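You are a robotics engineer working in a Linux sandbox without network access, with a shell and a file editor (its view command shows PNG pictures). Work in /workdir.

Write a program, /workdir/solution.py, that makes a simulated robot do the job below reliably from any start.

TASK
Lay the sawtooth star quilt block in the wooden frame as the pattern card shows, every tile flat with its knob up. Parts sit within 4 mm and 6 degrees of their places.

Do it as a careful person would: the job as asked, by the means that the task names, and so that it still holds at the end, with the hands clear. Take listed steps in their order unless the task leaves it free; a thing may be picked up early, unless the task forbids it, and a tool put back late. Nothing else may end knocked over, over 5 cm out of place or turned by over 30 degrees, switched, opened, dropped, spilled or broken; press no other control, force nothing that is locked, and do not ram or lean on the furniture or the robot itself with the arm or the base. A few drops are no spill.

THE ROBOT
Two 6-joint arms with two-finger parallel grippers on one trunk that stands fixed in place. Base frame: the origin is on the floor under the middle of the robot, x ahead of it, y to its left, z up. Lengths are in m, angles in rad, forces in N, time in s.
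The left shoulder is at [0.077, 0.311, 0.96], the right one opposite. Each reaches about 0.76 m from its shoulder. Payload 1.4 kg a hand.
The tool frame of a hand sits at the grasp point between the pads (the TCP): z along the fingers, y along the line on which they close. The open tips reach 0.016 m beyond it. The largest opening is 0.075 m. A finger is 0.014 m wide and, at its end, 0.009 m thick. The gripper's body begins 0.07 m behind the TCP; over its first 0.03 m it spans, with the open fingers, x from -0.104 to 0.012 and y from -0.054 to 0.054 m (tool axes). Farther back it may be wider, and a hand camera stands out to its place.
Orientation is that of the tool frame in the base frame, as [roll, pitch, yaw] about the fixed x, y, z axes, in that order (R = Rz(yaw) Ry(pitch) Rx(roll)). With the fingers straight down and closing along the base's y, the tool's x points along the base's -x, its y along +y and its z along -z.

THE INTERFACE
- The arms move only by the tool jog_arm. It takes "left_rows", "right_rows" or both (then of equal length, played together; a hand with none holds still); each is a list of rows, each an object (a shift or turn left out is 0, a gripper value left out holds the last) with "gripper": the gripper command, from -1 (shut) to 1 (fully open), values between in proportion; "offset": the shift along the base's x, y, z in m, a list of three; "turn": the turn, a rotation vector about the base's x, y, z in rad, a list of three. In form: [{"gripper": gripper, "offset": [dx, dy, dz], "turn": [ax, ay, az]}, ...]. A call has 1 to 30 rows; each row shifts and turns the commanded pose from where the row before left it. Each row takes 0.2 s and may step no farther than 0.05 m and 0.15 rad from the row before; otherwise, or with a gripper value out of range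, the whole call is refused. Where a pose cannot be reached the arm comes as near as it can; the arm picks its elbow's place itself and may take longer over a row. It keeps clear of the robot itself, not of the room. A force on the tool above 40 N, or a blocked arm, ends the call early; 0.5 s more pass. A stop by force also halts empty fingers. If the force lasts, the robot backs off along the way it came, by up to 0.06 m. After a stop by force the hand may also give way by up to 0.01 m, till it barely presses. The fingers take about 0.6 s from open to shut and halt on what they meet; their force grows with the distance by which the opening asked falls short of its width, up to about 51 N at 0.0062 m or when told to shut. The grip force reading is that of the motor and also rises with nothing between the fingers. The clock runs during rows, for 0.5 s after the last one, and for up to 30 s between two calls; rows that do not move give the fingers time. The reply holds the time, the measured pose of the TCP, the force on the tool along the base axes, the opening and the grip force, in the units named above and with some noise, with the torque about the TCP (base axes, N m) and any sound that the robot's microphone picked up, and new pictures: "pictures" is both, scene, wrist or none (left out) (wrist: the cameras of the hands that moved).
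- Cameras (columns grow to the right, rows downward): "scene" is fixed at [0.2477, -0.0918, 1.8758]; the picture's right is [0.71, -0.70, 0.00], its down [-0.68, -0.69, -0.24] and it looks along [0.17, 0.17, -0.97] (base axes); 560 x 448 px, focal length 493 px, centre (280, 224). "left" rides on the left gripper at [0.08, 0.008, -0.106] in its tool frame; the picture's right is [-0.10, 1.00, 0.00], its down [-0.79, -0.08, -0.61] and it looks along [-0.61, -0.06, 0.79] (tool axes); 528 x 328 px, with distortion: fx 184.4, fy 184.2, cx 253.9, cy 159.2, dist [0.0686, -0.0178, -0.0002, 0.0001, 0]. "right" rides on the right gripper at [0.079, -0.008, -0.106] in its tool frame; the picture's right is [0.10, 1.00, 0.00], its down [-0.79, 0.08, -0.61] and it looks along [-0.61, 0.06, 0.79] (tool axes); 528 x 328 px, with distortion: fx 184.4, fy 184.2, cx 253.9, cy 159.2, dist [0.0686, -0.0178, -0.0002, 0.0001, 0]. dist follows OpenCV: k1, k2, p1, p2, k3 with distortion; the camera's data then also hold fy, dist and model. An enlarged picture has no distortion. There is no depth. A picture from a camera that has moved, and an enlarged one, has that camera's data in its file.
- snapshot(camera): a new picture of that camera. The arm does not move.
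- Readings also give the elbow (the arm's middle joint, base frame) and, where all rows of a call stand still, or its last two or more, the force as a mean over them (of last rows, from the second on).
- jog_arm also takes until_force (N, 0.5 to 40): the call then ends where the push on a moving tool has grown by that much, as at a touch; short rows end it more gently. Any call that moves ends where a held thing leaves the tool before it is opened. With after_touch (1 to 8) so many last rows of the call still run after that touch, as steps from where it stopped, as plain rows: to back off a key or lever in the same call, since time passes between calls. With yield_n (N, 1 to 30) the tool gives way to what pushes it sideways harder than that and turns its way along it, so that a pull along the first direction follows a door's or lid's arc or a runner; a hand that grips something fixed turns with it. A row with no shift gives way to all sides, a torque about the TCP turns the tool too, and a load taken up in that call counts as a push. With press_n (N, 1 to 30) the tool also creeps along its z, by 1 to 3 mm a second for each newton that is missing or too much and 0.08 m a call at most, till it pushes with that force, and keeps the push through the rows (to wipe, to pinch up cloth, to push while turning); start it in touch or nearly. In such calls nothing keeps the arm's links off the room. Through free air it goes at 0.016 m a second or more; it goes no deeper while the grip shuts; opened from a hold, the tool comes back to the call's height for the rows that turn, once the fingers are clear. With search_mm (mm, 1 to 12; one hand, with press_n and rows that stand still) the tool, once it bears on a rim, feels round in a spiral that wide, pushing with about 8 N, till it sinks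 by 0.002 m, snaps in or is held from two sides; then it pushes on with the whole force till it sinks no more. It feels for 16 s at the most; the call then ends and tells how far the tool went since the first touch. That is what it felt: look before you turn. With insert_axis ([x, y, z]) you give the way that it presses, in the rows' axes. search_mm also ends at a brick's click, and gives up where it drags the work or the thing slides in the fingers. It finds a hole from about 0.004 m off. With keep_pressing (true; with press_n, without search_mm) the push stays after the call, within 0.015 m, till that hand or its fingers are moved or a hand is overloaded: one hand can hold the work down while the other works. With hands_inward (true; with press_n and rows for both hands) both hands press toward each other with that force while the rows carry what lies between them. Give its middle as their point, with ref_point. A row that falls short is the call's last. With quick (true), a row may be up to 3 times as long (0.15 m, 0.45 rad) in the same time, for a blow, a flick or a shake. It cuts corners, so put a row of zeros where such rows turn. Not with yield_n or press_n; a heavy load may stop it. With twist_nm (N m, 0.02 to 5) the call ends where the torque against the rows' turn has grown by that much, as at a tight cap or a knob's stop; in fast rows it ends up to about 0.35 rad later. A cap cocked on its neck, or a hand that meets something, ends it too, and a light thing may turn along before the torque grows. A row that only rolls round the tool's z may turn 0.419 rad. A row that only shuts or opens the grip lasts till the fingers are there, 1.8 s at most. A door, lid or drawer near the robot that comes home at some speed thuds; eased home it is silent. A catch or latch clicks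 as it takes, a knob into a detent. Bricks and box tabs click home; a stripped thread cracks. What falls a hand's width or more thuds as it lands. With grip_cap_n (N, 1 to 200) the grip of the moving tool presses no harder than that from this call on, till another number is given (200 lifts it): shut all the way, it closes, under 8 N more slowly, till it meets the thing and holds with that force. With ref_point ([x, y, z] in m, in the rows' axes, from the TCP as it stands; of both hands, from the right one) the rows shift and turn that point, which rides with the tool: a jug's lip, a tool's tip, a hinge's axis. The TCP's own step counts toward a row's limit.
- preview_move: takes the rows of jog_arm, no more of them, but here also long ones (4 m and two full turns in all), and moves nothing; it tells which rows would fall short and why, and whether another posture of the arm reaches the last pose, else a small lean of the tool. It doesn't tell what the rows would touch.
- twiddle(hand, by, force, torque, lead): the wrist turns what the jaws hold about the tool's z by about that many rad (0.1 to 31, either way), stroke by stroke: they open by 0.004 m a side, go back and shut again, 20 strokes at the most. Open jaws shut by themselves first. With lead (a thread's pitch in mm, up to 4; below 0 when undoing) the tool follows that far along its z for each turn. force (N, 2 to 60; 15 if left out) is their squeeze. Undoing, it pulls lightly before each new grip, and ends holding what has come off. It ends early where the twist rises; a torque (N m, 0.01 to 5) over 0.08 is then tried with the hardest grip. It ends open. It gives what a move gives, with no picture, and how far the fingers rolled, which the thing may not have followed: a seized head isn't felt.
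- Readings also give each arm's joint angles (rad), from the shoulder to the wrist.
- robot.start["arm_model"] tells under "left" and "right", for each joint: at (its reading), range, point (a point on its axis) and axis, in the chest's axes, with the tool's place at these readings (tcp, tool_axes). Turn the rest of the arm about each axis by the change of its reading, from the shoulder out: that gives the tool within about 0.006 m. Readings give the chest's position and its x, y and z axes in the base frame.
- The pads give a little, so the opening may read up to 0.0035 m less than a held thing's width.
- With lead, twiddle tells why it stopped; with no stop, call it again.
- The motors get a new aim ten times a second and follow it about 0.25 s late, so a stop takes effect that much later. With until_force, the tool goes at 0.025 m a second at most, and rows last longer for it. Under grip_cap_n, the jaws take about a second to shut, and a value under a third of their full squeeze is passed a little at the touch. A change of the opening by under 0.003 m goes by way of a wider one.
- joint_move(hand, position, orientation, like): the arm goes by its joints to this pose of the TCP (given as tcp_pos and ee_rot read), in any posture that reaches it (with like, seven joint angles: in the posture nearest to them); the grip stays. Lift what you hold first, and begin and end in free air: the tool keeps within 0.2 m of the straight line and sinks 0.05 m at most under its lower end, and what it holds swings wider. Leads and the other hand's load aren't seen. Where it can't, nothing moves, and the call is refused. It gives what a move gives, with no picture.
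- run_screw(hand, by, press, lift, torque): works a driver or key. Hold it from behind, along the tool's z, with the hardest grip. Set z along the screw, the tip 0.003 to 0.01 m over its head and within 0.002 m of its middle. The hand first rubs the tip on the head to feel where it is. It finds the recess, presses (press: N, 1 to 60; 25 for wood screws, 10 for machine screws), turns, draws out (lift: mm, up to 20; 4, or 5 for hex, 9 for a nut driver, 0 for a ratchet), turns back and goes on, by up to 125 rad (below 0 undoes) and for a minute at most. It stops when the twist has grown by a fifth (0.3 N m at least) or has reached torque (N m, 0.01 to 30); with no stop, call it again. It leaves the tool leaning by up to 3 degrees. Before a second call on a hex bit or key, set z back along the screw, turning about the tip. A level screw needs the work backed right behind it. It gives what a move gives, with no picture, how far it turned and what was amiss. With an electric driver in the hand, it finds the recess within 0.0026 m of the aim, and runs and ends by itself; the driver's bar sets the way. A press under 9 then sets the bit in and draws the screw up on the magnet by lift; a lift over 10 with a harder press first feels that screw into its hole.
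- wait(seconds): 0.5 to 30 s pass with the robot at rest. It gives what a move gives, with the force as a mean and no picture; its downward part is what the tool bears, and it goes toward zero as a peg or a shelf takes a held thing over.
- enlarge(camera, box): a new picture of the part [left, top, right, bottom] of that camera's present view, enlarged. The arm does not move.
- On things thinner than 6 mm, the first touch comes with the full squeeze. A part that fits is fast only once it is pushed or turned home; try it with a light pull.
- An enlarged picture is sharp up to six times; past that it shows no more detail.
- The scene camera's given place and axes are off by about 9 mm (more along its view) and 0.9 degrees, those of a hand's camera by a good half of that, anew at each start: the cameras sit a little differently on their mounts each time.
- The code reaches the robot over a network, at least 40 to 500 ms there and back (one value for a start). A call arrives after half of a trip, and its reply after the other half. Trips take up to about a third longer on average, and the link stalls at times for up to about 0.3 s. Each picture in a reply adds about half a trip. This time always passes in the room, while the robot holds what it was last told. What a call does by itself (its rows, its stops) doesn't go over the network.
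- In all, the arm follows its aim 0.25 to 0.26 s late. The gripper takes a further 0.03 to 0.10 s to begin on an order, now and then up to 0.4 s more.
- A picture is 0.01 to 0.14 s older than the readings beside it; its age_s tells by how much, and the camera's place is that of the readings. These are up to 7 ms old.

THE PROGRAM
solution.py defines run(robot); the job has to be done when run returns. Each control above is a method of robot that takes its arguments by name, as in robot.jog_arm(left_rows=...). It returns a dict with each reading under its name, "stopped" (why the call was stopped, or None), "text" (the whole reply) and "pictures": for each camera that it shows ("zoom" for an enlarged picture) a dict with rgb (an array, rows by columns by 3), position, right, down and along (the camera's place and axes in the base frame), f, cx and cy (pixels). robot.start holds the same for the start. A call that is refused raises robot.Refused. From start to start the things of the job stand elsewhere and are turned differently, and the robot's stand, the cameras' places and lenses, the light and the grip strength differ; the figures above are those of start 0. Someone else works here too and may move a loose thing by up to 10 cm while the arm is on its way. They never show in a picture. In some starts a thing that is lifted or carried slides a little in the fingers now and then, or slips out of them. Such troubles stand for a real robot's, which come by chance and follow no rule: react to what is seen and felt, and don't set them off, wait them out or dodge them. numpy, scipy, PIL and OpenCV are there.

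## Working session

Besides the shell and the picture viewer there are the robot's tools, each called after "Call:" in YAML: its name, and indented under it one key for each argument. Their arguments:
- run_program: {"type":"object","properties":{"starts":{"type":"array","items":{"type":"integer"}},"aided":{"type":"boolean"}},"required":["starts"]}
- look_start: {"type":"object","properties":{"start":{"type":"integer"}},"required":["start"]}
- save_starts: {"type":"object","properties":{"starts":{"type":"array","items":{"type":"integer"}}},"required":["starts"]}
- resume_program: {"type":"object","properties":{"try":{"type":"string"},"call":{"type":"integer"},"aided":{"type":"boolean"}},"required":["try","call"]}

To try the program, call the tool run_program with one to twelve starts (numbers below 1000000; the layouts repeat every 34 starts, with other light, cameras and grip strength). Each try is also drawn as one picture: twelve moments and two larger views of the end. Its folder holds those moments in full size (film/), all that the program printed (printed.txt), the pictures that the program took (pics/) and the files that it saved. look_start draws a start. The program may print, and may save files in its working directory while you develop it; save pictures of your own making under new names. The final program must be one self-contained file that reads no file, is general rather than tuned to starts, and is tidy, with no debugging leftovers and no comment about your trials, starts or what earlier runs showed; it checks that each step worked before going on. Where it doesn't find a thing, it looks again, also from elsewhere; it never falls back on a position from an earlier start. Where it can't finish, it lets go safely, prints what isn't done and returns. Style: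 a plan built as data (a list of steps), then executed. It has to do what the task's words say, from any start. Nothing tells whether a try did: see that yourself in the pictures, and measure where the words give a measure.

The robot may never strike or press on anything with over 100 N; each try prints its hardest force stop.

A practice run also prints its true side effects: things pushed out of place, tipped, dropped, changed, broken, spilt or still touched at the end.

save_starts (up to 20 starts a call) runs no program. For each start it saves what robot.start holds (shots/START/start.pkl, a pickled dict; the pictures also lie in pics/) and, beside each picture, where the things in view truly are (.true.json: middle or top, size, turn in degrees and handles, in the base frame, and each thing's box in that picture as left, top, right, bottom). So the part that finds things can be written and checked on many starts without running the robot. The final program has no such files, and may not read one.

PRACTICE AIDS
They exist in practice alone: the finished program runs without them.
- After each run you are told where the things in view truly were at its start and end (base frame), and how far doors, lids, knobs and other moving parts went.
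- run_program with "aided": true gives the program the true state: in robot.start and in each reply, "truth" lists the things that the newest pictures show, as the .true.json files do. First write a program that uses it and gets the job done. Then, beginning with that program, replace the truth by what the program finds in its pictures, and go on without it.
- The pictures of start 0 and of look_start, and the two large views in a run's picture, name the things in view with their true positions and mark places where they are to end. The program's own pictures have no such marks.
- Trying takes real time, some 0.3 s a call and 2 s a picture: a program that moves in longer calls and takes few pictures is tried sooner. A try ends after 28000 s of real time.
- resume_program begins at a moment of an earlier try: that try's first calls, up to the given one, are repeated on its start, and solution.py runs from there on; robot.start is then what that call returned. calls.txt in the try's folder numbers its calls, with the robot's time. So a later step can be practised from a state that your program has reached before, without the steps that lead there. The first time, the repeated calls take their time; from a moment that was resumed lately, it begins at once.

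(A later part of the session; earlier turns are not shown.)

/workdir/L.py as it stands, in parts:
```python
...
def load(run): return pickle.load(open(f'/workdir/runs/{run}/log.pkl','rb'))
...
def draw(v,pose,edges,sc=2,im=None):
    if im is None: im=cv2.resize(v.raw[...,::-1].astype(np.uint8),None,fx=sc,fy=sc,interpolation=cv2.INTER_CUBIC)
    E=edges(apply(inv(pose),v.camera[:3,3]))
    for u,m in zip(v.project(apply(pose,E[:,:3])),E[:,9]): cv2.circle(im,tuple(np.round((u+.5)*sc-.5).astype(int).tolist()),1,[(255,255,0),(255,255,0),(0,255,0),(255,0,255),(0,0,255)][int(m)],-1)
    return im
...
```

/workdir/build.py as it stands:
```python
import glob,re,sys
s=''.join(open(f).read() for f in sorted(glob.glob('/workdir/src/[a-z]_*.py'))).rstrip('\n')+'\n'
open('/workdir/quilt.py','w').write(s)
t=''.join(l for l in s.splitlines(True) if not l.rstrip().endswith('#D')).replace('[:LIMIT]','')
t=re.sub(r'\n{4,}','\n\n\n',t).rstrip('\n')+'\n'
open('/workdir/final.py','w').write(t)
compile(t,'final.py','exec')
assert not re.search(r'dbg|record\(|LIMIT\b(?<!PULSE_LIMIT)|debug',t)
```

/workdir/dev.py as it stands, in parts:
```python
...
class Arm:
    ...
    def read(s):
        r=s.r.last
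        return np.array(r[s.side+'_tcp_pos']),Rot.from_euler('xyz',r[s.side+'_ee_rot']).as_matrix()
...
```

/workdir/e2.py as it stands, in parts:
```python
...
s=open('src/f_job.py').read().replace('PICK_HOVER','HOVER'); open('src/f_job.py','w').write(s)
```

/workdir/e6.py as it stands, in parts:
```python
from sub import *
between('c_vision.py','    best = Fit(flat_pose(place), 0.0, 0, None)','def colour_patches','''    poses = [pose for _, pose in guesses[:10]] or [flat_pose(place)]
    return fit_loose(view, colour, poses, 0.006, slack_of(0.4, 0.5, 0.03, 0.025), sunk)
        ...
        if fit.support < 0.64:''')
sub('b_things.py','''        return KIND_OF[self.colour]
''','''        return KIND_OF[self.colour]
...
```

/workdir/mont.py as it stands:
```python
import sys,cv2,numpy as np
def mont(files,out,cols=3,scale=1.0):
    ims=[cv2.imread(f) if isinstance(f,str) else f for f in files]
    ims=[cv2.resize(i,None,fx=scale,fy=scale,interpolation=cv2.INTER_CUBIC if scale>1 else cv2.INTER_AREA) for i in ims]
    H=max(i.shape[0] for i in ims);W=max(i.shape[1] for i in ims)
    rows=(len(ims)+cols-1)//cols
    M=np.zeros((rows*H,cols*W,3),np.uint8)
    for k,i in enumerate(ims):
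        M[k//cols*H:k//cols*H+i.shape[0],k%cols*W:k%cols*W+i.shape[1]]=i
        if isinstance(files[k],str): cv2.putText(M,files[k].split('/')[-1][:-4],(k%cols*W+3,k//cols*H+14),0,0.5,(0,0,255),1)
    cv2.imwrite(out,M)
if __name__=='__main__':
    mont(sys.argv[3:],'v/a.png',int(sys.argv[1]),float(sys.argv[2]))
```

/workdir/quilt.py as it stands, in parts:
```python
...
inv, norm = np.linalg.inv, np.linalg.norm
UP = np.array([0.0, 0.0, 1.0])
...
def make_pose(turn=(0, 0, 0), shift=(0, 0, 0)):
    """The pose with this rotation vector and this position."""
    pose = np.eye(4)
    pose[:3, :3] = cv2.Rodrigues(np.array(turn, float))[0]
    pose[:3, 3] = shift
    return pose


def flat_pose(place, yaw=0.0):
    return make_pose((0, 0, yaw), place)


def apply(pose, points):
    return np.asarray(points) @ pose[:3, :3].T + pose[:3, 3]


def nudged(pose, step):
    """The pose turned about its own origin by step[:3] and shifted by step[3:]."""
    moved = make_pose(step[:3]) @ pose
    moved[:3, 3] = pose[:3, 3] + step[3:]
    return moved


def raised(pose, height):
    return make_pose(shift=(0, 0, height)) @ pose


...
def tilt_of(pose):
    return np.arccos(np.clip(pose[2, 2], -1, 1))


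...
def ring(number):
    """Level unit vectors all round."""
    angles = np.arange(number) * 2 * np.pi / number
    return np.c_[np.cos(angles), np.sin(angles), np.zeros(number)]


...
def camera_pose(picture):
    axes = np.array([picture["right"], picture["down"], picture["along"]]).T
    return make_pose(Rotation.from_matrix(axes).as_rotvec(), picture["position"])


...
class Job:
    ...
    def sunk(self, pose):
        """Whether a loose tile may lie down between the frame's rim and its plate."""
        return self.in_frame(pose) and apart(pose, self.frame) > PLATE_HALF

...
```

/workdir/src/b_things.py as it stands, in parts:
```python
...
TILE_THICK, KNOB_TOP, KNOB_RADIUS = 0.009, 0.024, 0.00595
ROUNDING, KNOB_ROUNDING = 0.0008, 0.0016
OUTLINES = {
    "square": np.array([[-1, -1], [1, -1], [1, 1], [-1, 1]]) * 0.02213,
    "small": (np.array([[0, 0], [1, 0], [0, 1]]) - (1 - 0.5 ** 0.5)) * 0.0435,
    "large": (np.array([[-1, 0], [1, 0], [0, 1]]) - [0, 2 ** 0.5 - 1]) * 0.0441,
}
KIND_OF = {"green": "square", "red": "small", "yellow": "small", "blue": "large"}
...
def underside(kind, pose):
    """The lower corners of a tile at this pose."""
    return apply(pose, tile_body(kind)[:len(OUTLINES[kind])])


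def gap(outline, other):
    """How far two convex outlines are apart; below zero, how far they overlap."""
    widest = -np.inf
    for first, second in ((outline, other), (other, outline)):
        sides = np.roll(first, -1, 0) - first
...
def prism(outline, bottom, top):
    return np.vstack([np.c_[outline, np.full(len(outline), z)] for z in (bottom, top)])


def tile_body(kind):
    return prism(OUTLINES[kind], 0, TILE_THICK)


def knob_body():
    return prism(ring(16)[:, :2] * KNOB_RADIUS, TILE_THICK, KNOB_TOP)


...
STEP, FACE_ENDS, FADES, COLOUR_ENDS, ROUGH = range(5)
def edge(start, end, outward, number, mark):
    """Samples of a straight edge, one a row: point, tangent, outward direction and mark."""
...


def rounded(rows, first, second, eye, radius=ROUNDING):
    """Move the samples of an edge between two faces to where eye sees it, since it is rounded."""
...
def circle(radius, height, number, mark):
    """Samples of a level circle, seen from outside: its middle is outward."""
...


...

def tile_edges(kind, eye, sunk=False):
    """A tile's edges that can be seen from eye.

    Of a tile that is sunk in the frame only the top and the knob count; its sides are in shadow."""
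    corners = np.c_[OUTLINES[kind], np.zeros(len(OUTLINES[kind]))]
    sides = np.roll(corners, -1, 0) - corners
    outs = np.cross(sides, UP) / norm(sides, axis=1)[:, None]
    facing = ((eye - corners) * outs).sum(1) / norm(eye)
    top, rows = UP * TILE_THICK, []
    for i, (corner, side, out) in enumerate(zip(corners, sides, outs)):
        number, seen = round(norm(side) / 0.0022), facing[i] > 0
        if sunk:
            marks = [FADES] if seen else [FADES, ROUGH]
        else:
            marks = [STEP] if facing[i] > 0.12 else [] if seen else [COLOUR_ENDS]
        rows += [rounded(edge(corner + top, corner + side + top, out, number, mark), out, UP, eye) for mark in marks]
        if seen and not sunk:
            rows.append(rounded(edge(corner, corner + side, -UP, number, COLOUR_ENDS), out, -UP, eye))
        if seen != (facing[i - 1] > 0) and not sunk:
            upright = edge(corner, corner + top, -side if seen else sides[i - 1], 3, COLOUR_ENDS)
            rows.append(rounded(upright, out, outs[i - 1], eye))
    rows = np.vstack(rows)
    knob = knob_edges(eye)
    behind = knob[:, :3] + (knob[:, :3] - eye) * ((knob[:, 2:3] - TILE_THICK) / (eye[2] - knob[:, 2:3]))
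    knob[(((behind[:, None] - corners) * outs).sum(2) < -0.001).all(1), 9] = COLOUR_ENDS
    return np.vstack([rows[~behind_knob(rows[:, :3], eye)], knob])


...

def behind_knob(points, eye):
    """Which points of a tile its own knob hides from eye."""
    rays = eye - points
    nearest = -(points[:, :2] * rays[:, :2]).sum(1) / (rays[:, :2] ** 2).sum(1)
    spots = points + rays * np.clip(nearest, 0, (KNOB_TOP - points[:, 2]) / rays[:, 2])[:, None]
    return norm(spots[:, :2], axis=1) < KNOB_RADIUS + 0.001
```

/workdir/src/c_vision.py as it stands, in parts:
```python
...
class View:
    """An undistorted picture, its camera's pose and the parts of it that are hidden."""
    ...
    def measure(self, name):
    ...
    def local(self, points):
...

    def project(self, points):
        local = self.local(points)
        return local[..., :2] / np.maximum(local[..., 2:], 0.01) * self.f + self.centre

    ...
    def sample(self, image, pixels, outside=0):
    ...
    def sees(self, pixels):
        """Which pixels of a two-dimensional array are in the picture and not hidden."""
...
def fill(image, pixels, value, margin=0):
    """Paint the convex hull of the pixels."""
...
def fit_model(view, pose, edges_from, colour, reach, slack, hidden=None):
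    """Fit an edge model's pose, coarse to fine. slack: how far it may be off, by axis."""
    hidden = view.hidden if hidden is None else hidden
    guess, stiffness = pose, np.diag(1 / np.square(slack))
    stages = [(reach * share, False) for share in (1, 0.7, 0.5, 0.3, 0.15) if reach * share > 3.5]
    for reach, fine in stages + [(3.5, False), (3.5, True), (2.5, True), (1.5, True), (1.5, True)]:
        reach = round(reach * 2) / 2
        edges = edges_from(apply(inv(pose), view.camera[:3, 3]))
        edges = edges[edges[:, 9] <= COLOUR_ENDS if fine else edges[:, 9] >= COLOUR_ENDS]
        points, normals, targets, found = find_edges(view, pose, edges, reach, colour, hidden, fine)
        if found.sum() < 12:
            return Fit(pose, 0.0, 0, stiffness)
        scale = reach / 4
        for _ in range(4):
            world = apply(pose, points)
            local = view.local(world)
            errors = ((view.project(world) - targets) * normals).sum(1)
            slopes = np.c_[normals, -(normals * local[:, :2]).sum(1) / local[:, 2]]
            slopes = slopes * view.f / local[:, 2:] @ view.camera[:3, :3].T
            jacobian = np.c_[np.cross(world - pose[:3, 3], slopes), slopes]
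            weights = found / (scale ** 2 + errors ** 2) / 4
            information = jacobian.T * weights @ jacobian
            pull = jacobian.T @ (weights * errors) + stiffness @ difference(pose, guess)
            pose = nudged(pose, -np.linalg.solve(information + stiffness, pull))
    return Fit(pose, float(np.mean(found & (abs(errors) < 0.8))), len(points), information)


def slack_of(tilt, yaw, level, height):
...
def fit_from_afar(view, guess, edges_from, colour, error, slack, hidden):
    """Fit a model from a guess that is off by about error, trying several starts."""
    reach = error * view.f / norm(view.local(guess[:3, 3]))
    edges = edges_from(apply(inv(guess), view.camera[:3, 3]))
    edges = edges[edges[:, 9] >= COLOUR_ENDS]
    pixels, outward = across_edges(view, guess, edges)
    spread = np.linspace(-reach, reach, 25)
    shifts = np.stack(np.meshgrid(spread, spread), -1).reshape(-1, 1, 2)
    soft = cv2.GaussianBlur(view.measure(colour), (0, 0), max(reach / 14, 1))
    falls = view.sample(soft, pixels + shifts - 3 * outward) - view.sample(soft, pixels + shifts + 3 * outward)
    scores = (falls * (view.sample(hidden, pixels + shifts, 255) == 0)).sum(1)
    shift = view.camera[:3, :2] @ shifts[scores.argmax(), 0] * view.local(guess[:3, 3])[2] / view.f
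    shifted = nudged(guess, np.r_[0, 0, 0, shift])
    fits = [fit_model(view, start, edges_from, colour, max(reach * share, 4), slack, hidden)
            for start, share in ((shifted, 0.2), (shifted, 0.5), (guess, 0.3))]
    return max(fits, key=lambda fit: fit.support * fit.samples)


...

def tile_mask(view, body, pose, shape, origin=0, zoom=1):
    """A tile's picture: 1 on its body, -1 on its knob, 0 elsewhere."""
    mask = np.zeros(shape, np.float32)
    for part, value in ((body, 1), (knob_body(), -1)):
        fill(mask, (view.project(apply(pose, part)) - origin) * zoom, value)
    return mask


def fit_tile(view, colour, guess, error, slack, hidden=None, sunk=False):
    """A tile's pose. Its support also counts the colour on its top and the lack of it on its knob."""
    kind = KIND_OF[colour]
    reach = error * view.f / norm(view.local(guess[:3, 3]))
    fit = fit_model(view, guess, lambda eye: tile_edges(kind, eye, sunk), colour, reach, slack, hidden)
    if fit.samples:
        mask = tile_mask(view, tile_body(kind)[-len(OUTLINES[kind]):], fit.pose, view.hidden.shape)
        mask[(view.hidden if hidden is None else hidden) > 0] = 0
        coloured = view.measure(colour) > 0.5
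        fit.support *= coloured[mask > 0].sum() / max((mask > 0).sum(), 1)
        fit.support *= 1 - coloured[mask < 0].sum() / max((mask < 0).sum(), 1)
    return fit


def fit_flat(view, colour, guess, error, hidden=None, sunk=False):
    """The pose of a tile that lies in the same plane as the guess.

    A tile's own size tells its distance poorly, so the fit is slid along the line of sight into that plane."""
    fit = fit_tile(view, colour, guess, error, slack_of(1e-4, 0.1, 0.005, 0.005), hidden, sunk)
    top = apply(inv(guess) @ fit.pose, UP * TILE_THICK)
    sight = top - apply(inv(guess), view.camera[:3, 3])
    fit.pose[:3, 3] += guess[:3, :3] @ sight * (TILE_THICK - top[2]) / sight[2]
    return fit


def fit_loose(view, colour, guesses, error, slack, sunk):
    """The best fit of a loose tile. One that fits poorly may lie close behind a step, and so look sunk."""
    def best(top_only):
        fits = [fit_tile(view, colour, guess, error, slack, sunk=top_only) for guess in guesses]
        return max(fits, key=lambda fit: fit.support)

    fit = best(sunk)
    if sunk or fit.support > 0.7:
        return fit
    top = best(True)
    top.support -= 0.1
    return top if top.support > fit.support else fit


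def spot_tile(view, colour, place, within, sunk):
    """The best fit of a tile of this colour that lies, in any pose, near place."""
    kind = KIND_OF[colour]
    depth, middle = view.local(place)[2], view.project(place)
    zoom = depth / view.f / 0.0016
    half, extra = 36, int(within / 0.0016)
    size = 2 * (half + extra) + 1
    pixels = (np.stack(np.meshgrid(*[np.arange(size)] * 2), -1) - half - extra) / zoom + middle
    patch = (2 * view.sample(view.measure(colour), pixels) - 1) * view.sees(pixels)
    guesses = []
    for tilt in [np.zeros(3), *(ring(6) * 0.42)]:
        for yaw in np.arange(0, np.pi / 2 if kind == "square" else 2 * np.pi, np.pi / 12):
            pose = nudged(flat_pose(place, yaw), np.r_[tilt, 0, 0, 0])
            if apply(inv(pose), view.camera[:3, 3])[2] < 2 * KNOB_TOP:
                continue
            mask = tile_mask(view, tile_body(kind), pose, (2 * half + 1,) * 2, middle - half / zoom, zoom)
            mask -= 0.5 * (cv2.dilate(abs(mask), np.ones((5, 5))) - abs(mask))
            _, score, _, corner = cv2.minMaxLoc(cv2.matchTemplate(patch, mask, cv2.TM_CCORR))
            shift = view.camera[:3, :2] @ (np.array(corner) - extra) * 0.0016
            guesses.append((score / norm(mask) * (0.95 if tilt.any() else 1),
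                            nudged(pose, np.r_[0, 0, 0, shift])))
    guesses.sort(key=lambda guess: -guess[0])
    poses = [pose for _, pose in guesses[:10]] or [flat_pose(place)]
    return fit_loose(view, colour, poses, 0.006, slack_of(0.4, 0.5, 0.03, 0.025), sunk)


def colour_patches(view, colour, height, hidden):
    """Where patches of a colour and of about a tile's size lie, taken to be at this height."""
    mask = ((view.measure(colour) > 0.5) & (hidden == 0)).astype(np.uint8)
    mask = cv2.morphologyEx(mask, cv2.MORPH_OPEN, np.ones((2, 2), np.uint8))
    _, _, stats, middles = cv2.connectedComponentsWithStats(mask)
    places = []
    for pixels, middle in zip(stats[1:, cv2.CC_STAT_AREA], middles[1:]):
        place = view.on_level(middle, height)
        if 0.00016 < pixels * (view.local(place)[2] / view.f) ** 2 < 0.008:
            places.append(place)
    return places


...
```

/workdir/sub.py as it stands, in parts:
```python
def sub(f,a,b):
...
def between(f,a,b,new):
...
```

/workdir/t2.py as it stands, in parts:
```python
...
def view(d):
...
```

View /workdir/v/a.png

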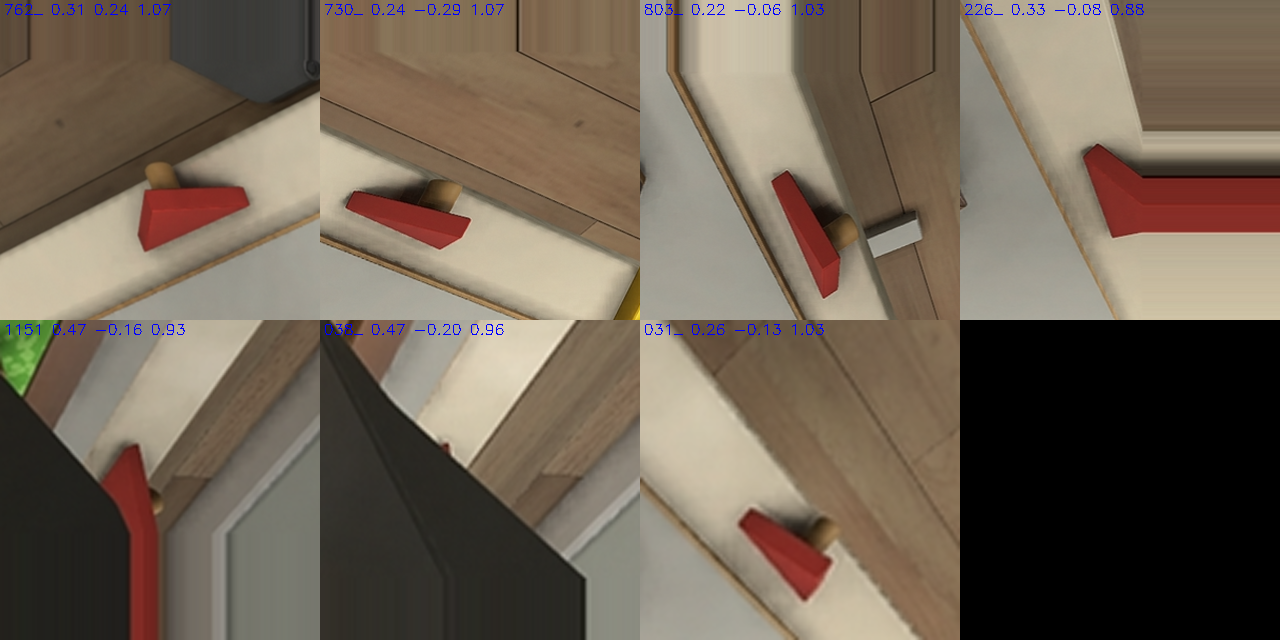

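```bash
cd /workdir
python3 - <<'E'
import json,glob,numpy as np
calls={int(l.split()[0]):l.split()[1:] for l in open('runs/026_start53/calls.txt') if l.split()[0].isdigit()}
print({' '.join(v[2:])[:40] for v in calls.values()})
out=[];last=None
for f in sorted(glob.glob('runs/026_start53/pics/*zoom*.json'),key=lambda f:int(f.split('/')[-1].split('_')[0])):
    n=int(f.split('/')[-1].split('_')[0]); c=json.load(open(f)); p=np.array(c['position'])
    if last is None or np.linalg.norm(p-last)>0.06: out.append('%d@%s(%.0f %.0f %.0f)'%(n,calls[n][0].split('.')[0],*(100*p)))
    last=p
print(' '.join(o for o in out if 85<int(o.split('@')[1].split('(')[0])<960))
E
```

```text
{'enlarge', 'joint_move', 'jog_arm'}Traceback (most recent call last):
  File "<stdin>", line 7, in <module>
KeyError: 1188
```

```bash
cd /workdir && python3 - <<'E'
import json,glob,numpy as np
calls={int(l.split()[0]):l.split()[1:] for l in open('runs/026_start53/calls.txt') if l.split()[0].isdigit()}
en=[k for k in calls if calls[k][2]=='enlarge']
fs=sorted(glob.glob('runs/026_start53/pics/*zoom*.json'),key=lambda f:int(f.split('/')[-1].split('_')[0]))
print(len(en),len(fs))
out=[];last=None;off=0
for k,f in zip(en,fs):
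    n=int(f.split('/')[-1].split('_')[0]); c=json.load(open(f)); p=np.array(c['position'])
    if n-k!=off: out.append('<<off %d at %s>>'%(n-k,calls[k][0])); off=n-k
    if (last is None or np.linalg.norm(p-last)>0.06) and 85<float(calls[k][0])<960: out.append('%d@%s(%.0f %.0f %.0f)'%(n,calls[k][0].split('.')[0],*(100*p)))
    last=p
print(' '.join(out))
E
```

```text
381 381
<<off 2 at 13.7>> <<off 3 at 18.1>> <<off 4 at 23.5>> <<off 6 at 38.7>> <<off 7 at 49.7>> <<off 8 at 54.1>> <<off 9 at 67.1>> <<off 10 at 68.5>> <<off 11 at 73.3>> <<off 12 at 79.3>> <<off 13 at 85.1>> 75@85(25 6 103) <<off 14 at 93.9>> 81@93(26 -36 105) <<off 15 at 96.3>> 89@100(41 -35 99) <<off 16 at 107.3>> 94@107(61 -15 91) <<off 17 at 113.8>> <<off 18 at 123.9>> <<off 20 at 138.6>> 116@138(65 14 90) <<off 21 at 147.8>> <<off 22 at 154.2>> <<off 23 at 166.6>> 137@166(43 -39 90) <<off 24 at 177.2>> 147@177(38 -13 91) <<off 25 at 183.3>> <<off 26 at 192.1>> 167@196(43 -7 88) <<off 27 at 205.2>> <<off 28 at 217.6>> 187@217(49 -24 86) <<off 29 at 229.4>> 198@229(36 -14 87) <<off 30 at 241.7>> 216@248(33 -8 91) <<off 31 at 256.0>> <<off 32 at 275.8>> 237@275(53 18 85) <<off 33 at 289.1>> 248@289(35 -3 84) <<off 34 at 306.0>> 258@306(38 -12 92) <<off 35 at 316.3>> 269@316(32 -20 91) <<off 36 at 335.2>> 290@339(52 -12 84) 298@349(44 -14 100) <<off 37 at 351.6>> 306@354(36 -14 95) 311@364(31 24 106) 316@369(40 24 99) <<off 38 at 373.3>> 321@373(43 4 95) 324@377(26 6 103) 329@385(26 -36 105) 332@389(41 -35 99) <<off 39 at 393.9>> 336@393(56 -3 91) 344@405(53 -11 86) <<off 40 at 414.2>> 361@426(36 -37 83) 364@430(52 -15 85) <<off 41 at 436.1>> 370@436(43 -16 100) 374@440(52 -15 84) <<off 42 at 463.6>> 390@463(31 24 106) 393@466(40 24 99) 399@478(54 -14 86) <<off 43 at 490.8>> 408@490(62 -18 91) 416@502(54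 -16 86) 421@508(42 -15 100) <<off 44 at 518.6>> 429@518(31 24 106) 432@522(40 24 99) 438@534(61 -19 92) <<off 45 at 546.6>> 447@546(53 -16 86) 455@555(43 -15 100) 462@565(31 24 107) 465@569(40 24 99) <<off 46 at 580.5>> 472@580(53 -13 84) 482@592(33 -8 83) 489@601(37 -14 91) <<off 47 at 605.4>> 500@611(44 -21 90) 515@630(40 -42 90) <<off 48 at 642.8>> 525@642(41 -17 90) 532@651(34 -12 88) 545@665(44 -14 88) <<off 49 at 681.7>> 565@693(51 32 85) 577@708(38 -1 86) <<off 50 at 715.6>> 589@728(40 -15 92) <<off 51 at 755.9>> 620@768(59 14 83) 631@785(57 -1 89) <<off 52 at 795.7>> 643@801(57 15 83) 659@824(47 4 83) <<off 53 at 841.1>> 669@841(40 -15 92) 681@853(32 -14 91) 698@875(31 24 106) <<off 54 at 879.8>> 703@879(40 24 99) 706@883(43 4 95) 709@887(25 6 103) 714@896(26 -36 105) 717@899(41 -35 99) 720@903(21 -50 105) 723@906(35 -50 102) 726@910(50 -46 95) 729@915(24 -29 107) 733@919(38 -27 105) 736@922(47 -27 95) <<off 55 at 927.4>> 740@927(22 -6 103) 744@931(35 -7 99) 749@942(47 16 95) 752@947(23 38 106) 755@950(38 39 104) 758@953(47 35 95) 761@957(31 24 107) <<off 56 at 978.0>> <<off 57 at 1028.8>> <<off 58 at 1084.2>> <<off 59 at 1144.5>> <<off 60 at 1209.5>> <<off 61 at 1268.7>> <<off 62 at 1335.3>> <<off 63 at 1406.9>> <<off 64 at 1485.6>> <<off 65 at 1560.4>>
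```

```bash
cd /workdir && cat > t74.py <<'E'
# montage of saved pictures: t74.py RUN cols scale n1 n2 ... (or a-b)
import cv2,glob,sys
from mont import mont
run=sys.argv[1]; fs={int(f.split('/')[-1].split('_')[0]):f for f in glob.glob(f'runs/{run}/pics/*zoom*.png')}
ns=[]
for a in sys.argv[4:]:
    lo,_,hi=a.partition('-'); ns+=[n for n in sorted(fs) if int(lo)<=n<=int(hi or lo)]
ims=[]
for n in ns:
    im=cv2.resize(cv2.imread(fs[n]),None,fx=float(sys.argv[3]),fy=float(sys.argv[3])); cv2.putText(im,str(n),(4,16),0,0.6,(0,0,255),2); ims.append(im)
mont(ims,'v/a.png',int(sys.argv[2]),1)
E
python3 t74.py 026_start53 4 0.6 290-300 344-375 399-421; sed -n 252,265p runs/026_start53/calls.txt | tr '\n' ';'; echo; sed -n 304,336p runs/026_start53/calls.txt | tr '\n' ';'
```

```text
252 338.6 s jog_arm;253 339.4 s joint_move;254 339.6 s enlarge;255 341.3 s jog_arm;256 341.4 s enlarge;257 343.2 s jog_arm;258 344.8 s jog_arm;259 345.0 s enlarge;260 348.0 s jog_arm;261 348.9 s joint_move;262 349.0 s enlarge;263 349.2 s enlarge;264 350.6 s enlarge;265 351.1 s enlarge;
304 405.3 s joint_move;305 405.4 s enlarge;306 407.8 s jog_arm;307 408.6 s joint_move;308 408.8 s enlarge;309 410.5 s jog_arm;310 410.6 s enlarge;311 412.4 s jog_arm;312 414.1 s jog_arm;313 414.2 s enlarge;314 415.6 s jog_arm;315 417.2 s jog_arm;316 420.7 s jog_arm;317 421.5 s joint_move;318 423.0 s jog_arm;319 424.2 s jog_arm;320 425.9 s jog_arm;321 426.0 s enlarge;322 429.7 s jog_arm;323 430.5 s joint_move;324 430.6 s enlarge;325 432.4 s jog_arm;326 432.5 s enlarge;327 435.1 s jog_arm;328 436.0 s joint_move;329 436.1 s enlarge;330 436.4 s enlarge;331 439.6 s jog_arm;332 440.4 s joint_move;333 440.6 s enlarge;334 442.6 s jog_arm;335 443.5 s joint_move;336 443.6 s enlarge;
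```

View /workdir/v/a.png

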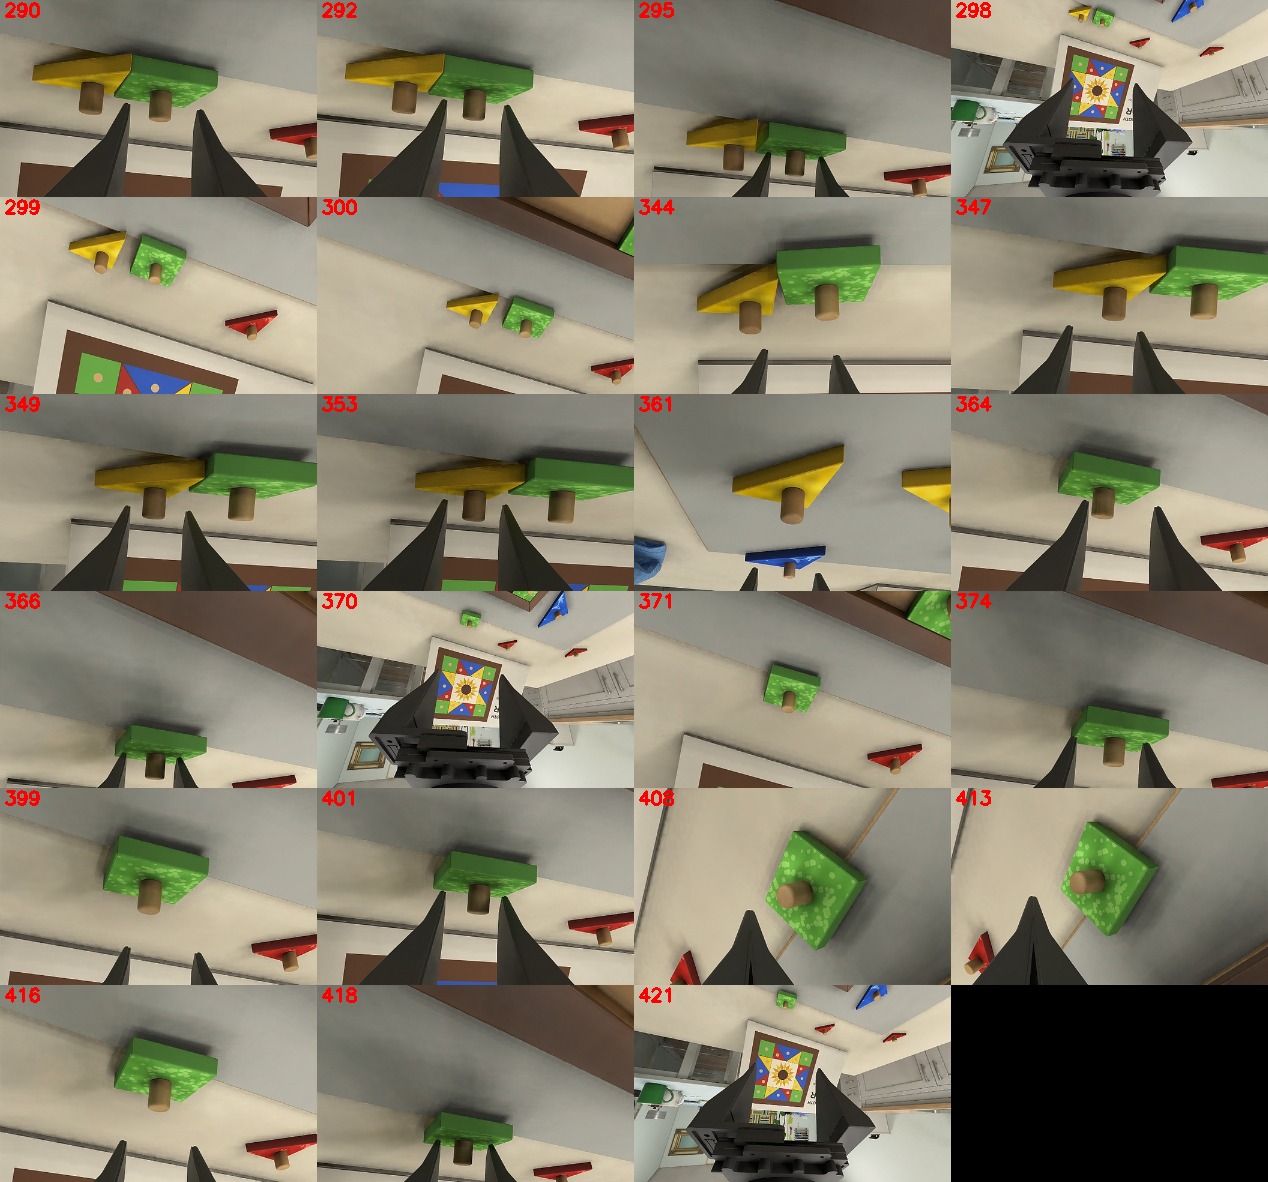

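```bash
cd /workdir && cp -r src src_ctx10a && python3 - <<'E'
from sub import *
print(open('sub.py').read())
s=open('src/b_things.py').read()
i=s.index('def tile_edges(')
s=s[:i]+'''def tile_sides(kind):
    """A tile's lower corners, the sides that start at them and their outward normals."""
    corners = tile_body(kind)[:len(OUTLINES[kind])]
    sides = np.roll(corners, -1, 0) - corners
    return corners, sides, np.cross(sides, UP) / norm(sides, axis=1)[:, None]


def tipped_poses(kind):
    """The poses in which a tile that has tipped over rests: on a side, upright or leaning on its knob."""
    corners, _, outs = tile_sides(kind)
    turned = [make_pose(np.cross(UP, out) * np.arctan2(KNOB_TOP - TILE_THICK, -overhang))
              for corner, out in zip(corners, outs) for overhang in (0, corner @ out - KNOB_RADIUS)]
    return [raised(pose, -apply(pose, tile_body(kind))[:, 2].min()) for pose in turned]


def tile_edges(kind, eye, sunk=False):
    """A tile's edges that can be seen from eye.

    Of a tile that is sunk in the frame only the top and the knob count; its sides are in shadow."""
    corners, sides, outs = tile_sides(kind)
    facing = ((eye - corners) * outs).sum(1) / norm(eye)
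    top, rows = UP * TILE_THICK, []
    for i, (corner, side, out) in enumerate(zip(corners, sides, outs)):
        def rim(level, normal, outward, mark):
            samples = edge(corner + level, corner + side + level, outward, round(norm(side) / 0.0022), mark)
            return rounded(samples, out, normal, eye)

        seen = facing[i] > 0
        if sunk:
            rows += [rim(top, UP, out, mark) for mark in ([FADES] if seen else [FADES, ROUGH])]
            continue
        for level, normal in ((top, UP), (0, -UP)):
            face = (eye - level) @ normal / norm(eye)
            if seen != (face > 0):
                rows.append(rim(level, normal, normal if seen else out, COLOUR_ENDS))
            elif facing[i] > 0.12 and face > 0.025:
                rows.append(rim(level, normal, out, STEP))
        if seen != (facing[i - 1] > 0):
            upright = edge(corner, corner + top, -side if seen else sides[i - 1], 3, COLOUR_ENDS)
            rows.append(rounded(upright, out, outs[i - 1], eye))
    rows, knob = np.vstack(rows), knob_edges(eye)
    on_top = knob[:, :3] + (knob[:, :3] - eye) * ((knob[:, 2:3] - TILE_THICK) / (eye[2] - knob[:, 2:3]))
    overlapping = (((on_top[:, None] - corners) * outs).sum(2) < -0.001).all(1)
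    knob[overlapping, 9] = COLOUR_ENDS
    if eye[2] < TILE_THICK:
        return np.vstack([rows, knob[~overlapping]])
    return np.vstack([rows[~behind_knob(rows[:, :3], eye)], knob])


def knob_edges(eye):
    """The outline of a tile's knob as seen from eye."""
    toward = np.r_[eye[:2], 0] / norm(eye[:2])
    foot, head = circle(KNOB_RADIUS, TILE_THICK, 20, STEP), circle(KNOB_RADIUS, KNOB_TOP, 20, STEP)
    head = head[head[:, :3] @ toward * (eye[2] - KNOB_TOP) < 0]
    rows = [foot[foot[:, :3] @ toward > 0], *(rounded(row[None], -row[6:9], UP, eye, KNOB_ROUNDING) for row in head)]
    for across in (np.cross(UP, toward), np.cross(toward, UP)):
        line = across * KNOB_RADIUS + UP * [[TILE_THICK], [KNOB_TOP - KNOB_ROUNDING]]
        rows.append(edge(*line, -across, 7, STEP))
    return np.vstack(rows)


'''+s[s.index('def behind_knob('):]
open('src/b_things.py','w').write(s)
sub('b_things.py','''    """The lower corners of a tile at this pose."""
    return apply(pose, tile_body(kind)[:len(OUTLINES[kind])])
''','''    """The lower corners of a tile at this pose."""
    return apply(pose, tile_sides(kind)[0])


def tipped(pose):
    """Whether a tile at this pose has tipped over."""
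    return tilt_of(pose) > 0.9
''')
between('c_vision.py','def tile_mask(','def fit_flat(','''def tile_mask(view, body, pose, shape, origin=0, zoom=1):
    """A tile's picture: 1 on its body, -1 on its knob, 0 elsewhere."""
    mask = np.zeros(shape, np.float32)
    parts = [(body, 1), (knob_body(), -1)]
    for part, value in parts if view.eye(pose)[2] > TILE_THICK else parts[::-1]:
        fill(mask, (view.project(apply(pose, part)) - origin) * zoom, value)
    return mask


def fit_tile(view, colour, guess, error, slack, hidden=None, sunk=False):
    """A tile's pose. Its support also counts the colour on it and the lack of it on its knob."""
    kind = KIND_OF[colour]
    reach = error * view.f / norm(view.local(guess[:3, 3]))
    fit = fit_model(view, guess, lambda eye: tile_edges(kind, eye, sunk), colour, reach, slack, hidden)
    if fit.samples:
        top_serves = sunk or view.eye(fit.pose)[2] > 2 * KNOB_TOP
        mask = tile_mask(view, prism(OUTLINES[kind], top_serves * TILE_THICK, TILE_THICK), fit.pose, view.hidden.shape)
        mask[(view.hidden if hidden is None else hidden) > 0] = 0
        coloured = view.measure(colour) > 0.5
        fit.support *= coloured[mask > 0].sum() / max((mask > 0).sum(), 1)
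        fit.support *= 1 - coloured[mask < 0].sum() / max((mask < 0).sum(), 1)
    return fit


''')
sub('c_vision.py','''    def project(self, points):
''','''    def eye(self, pose):
        """The camera's place in the axes of a pose."""
        return apply(inv(pose), self.camera[:3, 3])

    def project(self, points):
''')
sub('c_vision.py','edges_from(apply(inv(pose), view.camera[:3, 3]))','edges_from(view.eye(pose))')
sub('c_vision.py','edges_from(apply(inv(guess), view.camera[:3, 3]))','edges_from(view.eye(guess))')
sub('c_vision.py','sight = top - apply(inv(guess), view.camera[:3, 3])','sight = top - view.eye(guess)')
between('c_vision.py','def fit_loose(','def colour_patches(','''def fit_loose(view, colour, guesses, error, slack, sunk):
    """The best fit of a loose tile. One that fits poorly may lie close behind a step, and so look sunk."""
    def best(top_only):
        fits = [fit_tile(view, colour, guess, error, slack, sunk=top_only) for guess in guesses]
        return max(fits, key=lambda fit: fit.support)

    if tipped(guesses[0]):
        return best(False)
    fit = best(sunk)
    if sunk or fit.support > 0.7:
        return fit
    top = best(True)
    top.support -= 0.1
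    return top if top.support > fit.support else fit


def spot_tile(view, colour, place, within, sunk):
    """The best fit of a tile of this colour that lies near place: with its knob up or, failing that, tipped over."""
    kind = KIND_OF[colour]
    depth, middle = view.local(place)[2], view.project(place)
    zoom = depth / view.f / 0.0016
    half, extra = 36, int(within / 0.0016)
    size = 2 * (half + extra) + 1
    pixels = (np.stack(np.meshgrid(*[np.arange(size)] * 2), -1) - half - extra) / zoom + middle
    patch = (2 * view.sample(view.measure(colour), pixels) - 1) * view.sees(pixels)

    def best(poses):
        guesses = []
        for pose in poses:
            mask = tile_mask(view, tile_body(kind), pose, (2 * half + 1,) * 2, middle - half / zoom, zoom)
            mask -= 0.5 * (cv2.dilate(abs(mask), np.ones((5, 5))) - abs(mask))
            _, score, _, corner = cv2.minMaxLoc(cv2.matchTemplate(patch, mask, cv2.TM_CCORR))
            shift = view.camera[:3, :2] @ (np.array(corner) - extra) * 0.0016
            guesses.append((score / norm(mask) * (0.95 if tilt_of(pose) > 0.1 else 1),
                            nudged(pose, np.r_[0, 0, 0, shift])))
        guesses.sort(key=lambda guess: -guess[0])
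        return fit_loose(view, colour, [pose for _, pose in guesses[:10]], 0.006, slack_of(0.4, 0.5, 0.03, 0.025), sunk)

    turned = [flat_pose(place, yaw) for yaw in np.arange(6 if kind == "square" else 24) * np.pi / 12]
    tilted = [nudged(pose, np.r_[tilt, 0, 0, 0]) for tilt in ring(6) * 0.42 for pose in turned]
    fit = best(turned + [pose for pose in tilted if view.eye(pose)[2] > 2 * KNOB_TOP])
    if fit.support > 0.7 and not tipped(fit.pose):
        return fit
    other = best([pose @ rest for pose in turned for rest in tipped_poses(kind)])
    other.support -= 0.1
    return other if other.support > fit.support else fit


''')
E
python3 build.py && cat > t75.py <<'E'
from L import *
import json,glob,sys
def pic(run,n):
    f=glob.glob(f'runs/{run}/pics/{n:03d}_zoom*.png')[0]; c=json.load(open(f[:-3]+'json')); c['rgb']=cv2.imread(f)[...,::-1]
    v=View(c,camera_pose(c)); v.raw=c['rgb']; return v
if __name__=='__main__':
  ims=[]
  for n in (31,32,33,34,35,709,710,711,730,740,741,762,803,804):
    try: v=pic('026_start53',n)
    except IndexError: continue
    ps=[p for p in colour_patches(v,'red',0.775,v.hidden) if norm(p[:2]-[0.305,0.073])<0.07]
    if not ps: continue
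    fit=spot_tile(v,'red',ps[0]-UP*0.005,0.03,False)
    print(n,'%.2f'%fit.support,fit.samples,1000*fit.pose[:3,3],'tilt %.0f'%np.degrees(tilt_of(fit.pose)),fit.pose[:3,2])
    c=v.project(fit.pose[:3,3]); im=draw(v,fit.pose,lambda e:tile_edges('small',e),3)
    ims.append(cv2.getRectSubPix(im,(320,320),tuple((c*3).tolist())))
  mont(ims,'v/a.png',4,1)
E
OMP_NUM_THREADS=1 python3 t75.py
```

```text
def sub(f,a,b):
    f='/workdir/src/'+f; s=open(f).read(); assert s.count(a)==1,(f,a,s.count(a)); open(f,'w').write(s.replace(a,b))
def between(f,a,b,new):
    f='/workdir/src/'+f; s=open(f).read(); assert s.count(a)==1,(f,a,s.count(a)); i=s.index(a); j=s.index(b,i+1); open(f,'w').write(s[:i]+new+s[j:])

31 0.61 115 [327.12  92.96 767.82] tilt 118 [-0.88  0.09 -0.47]
730 0.65 116 [339.61  70.63 755.27] tilt 119 [-0.87  0.05 -0.49]
740 0.50 126 [300.71  67.   806.86] tilt 108 [-0.95  0.08 -0.3 ]
741 0.61 136 [312.34  98.49 772.81] tilt 117 [-0.89  0.09 -0.45]
762 0.64 133 [327.88  62.39 744.1 ] tilt 121 [-0.86  0.03 -0.52]
803 0.62 136 [312.71  98.89 771.83] tilt 117 [-0.89  0.09 -0.45]
```

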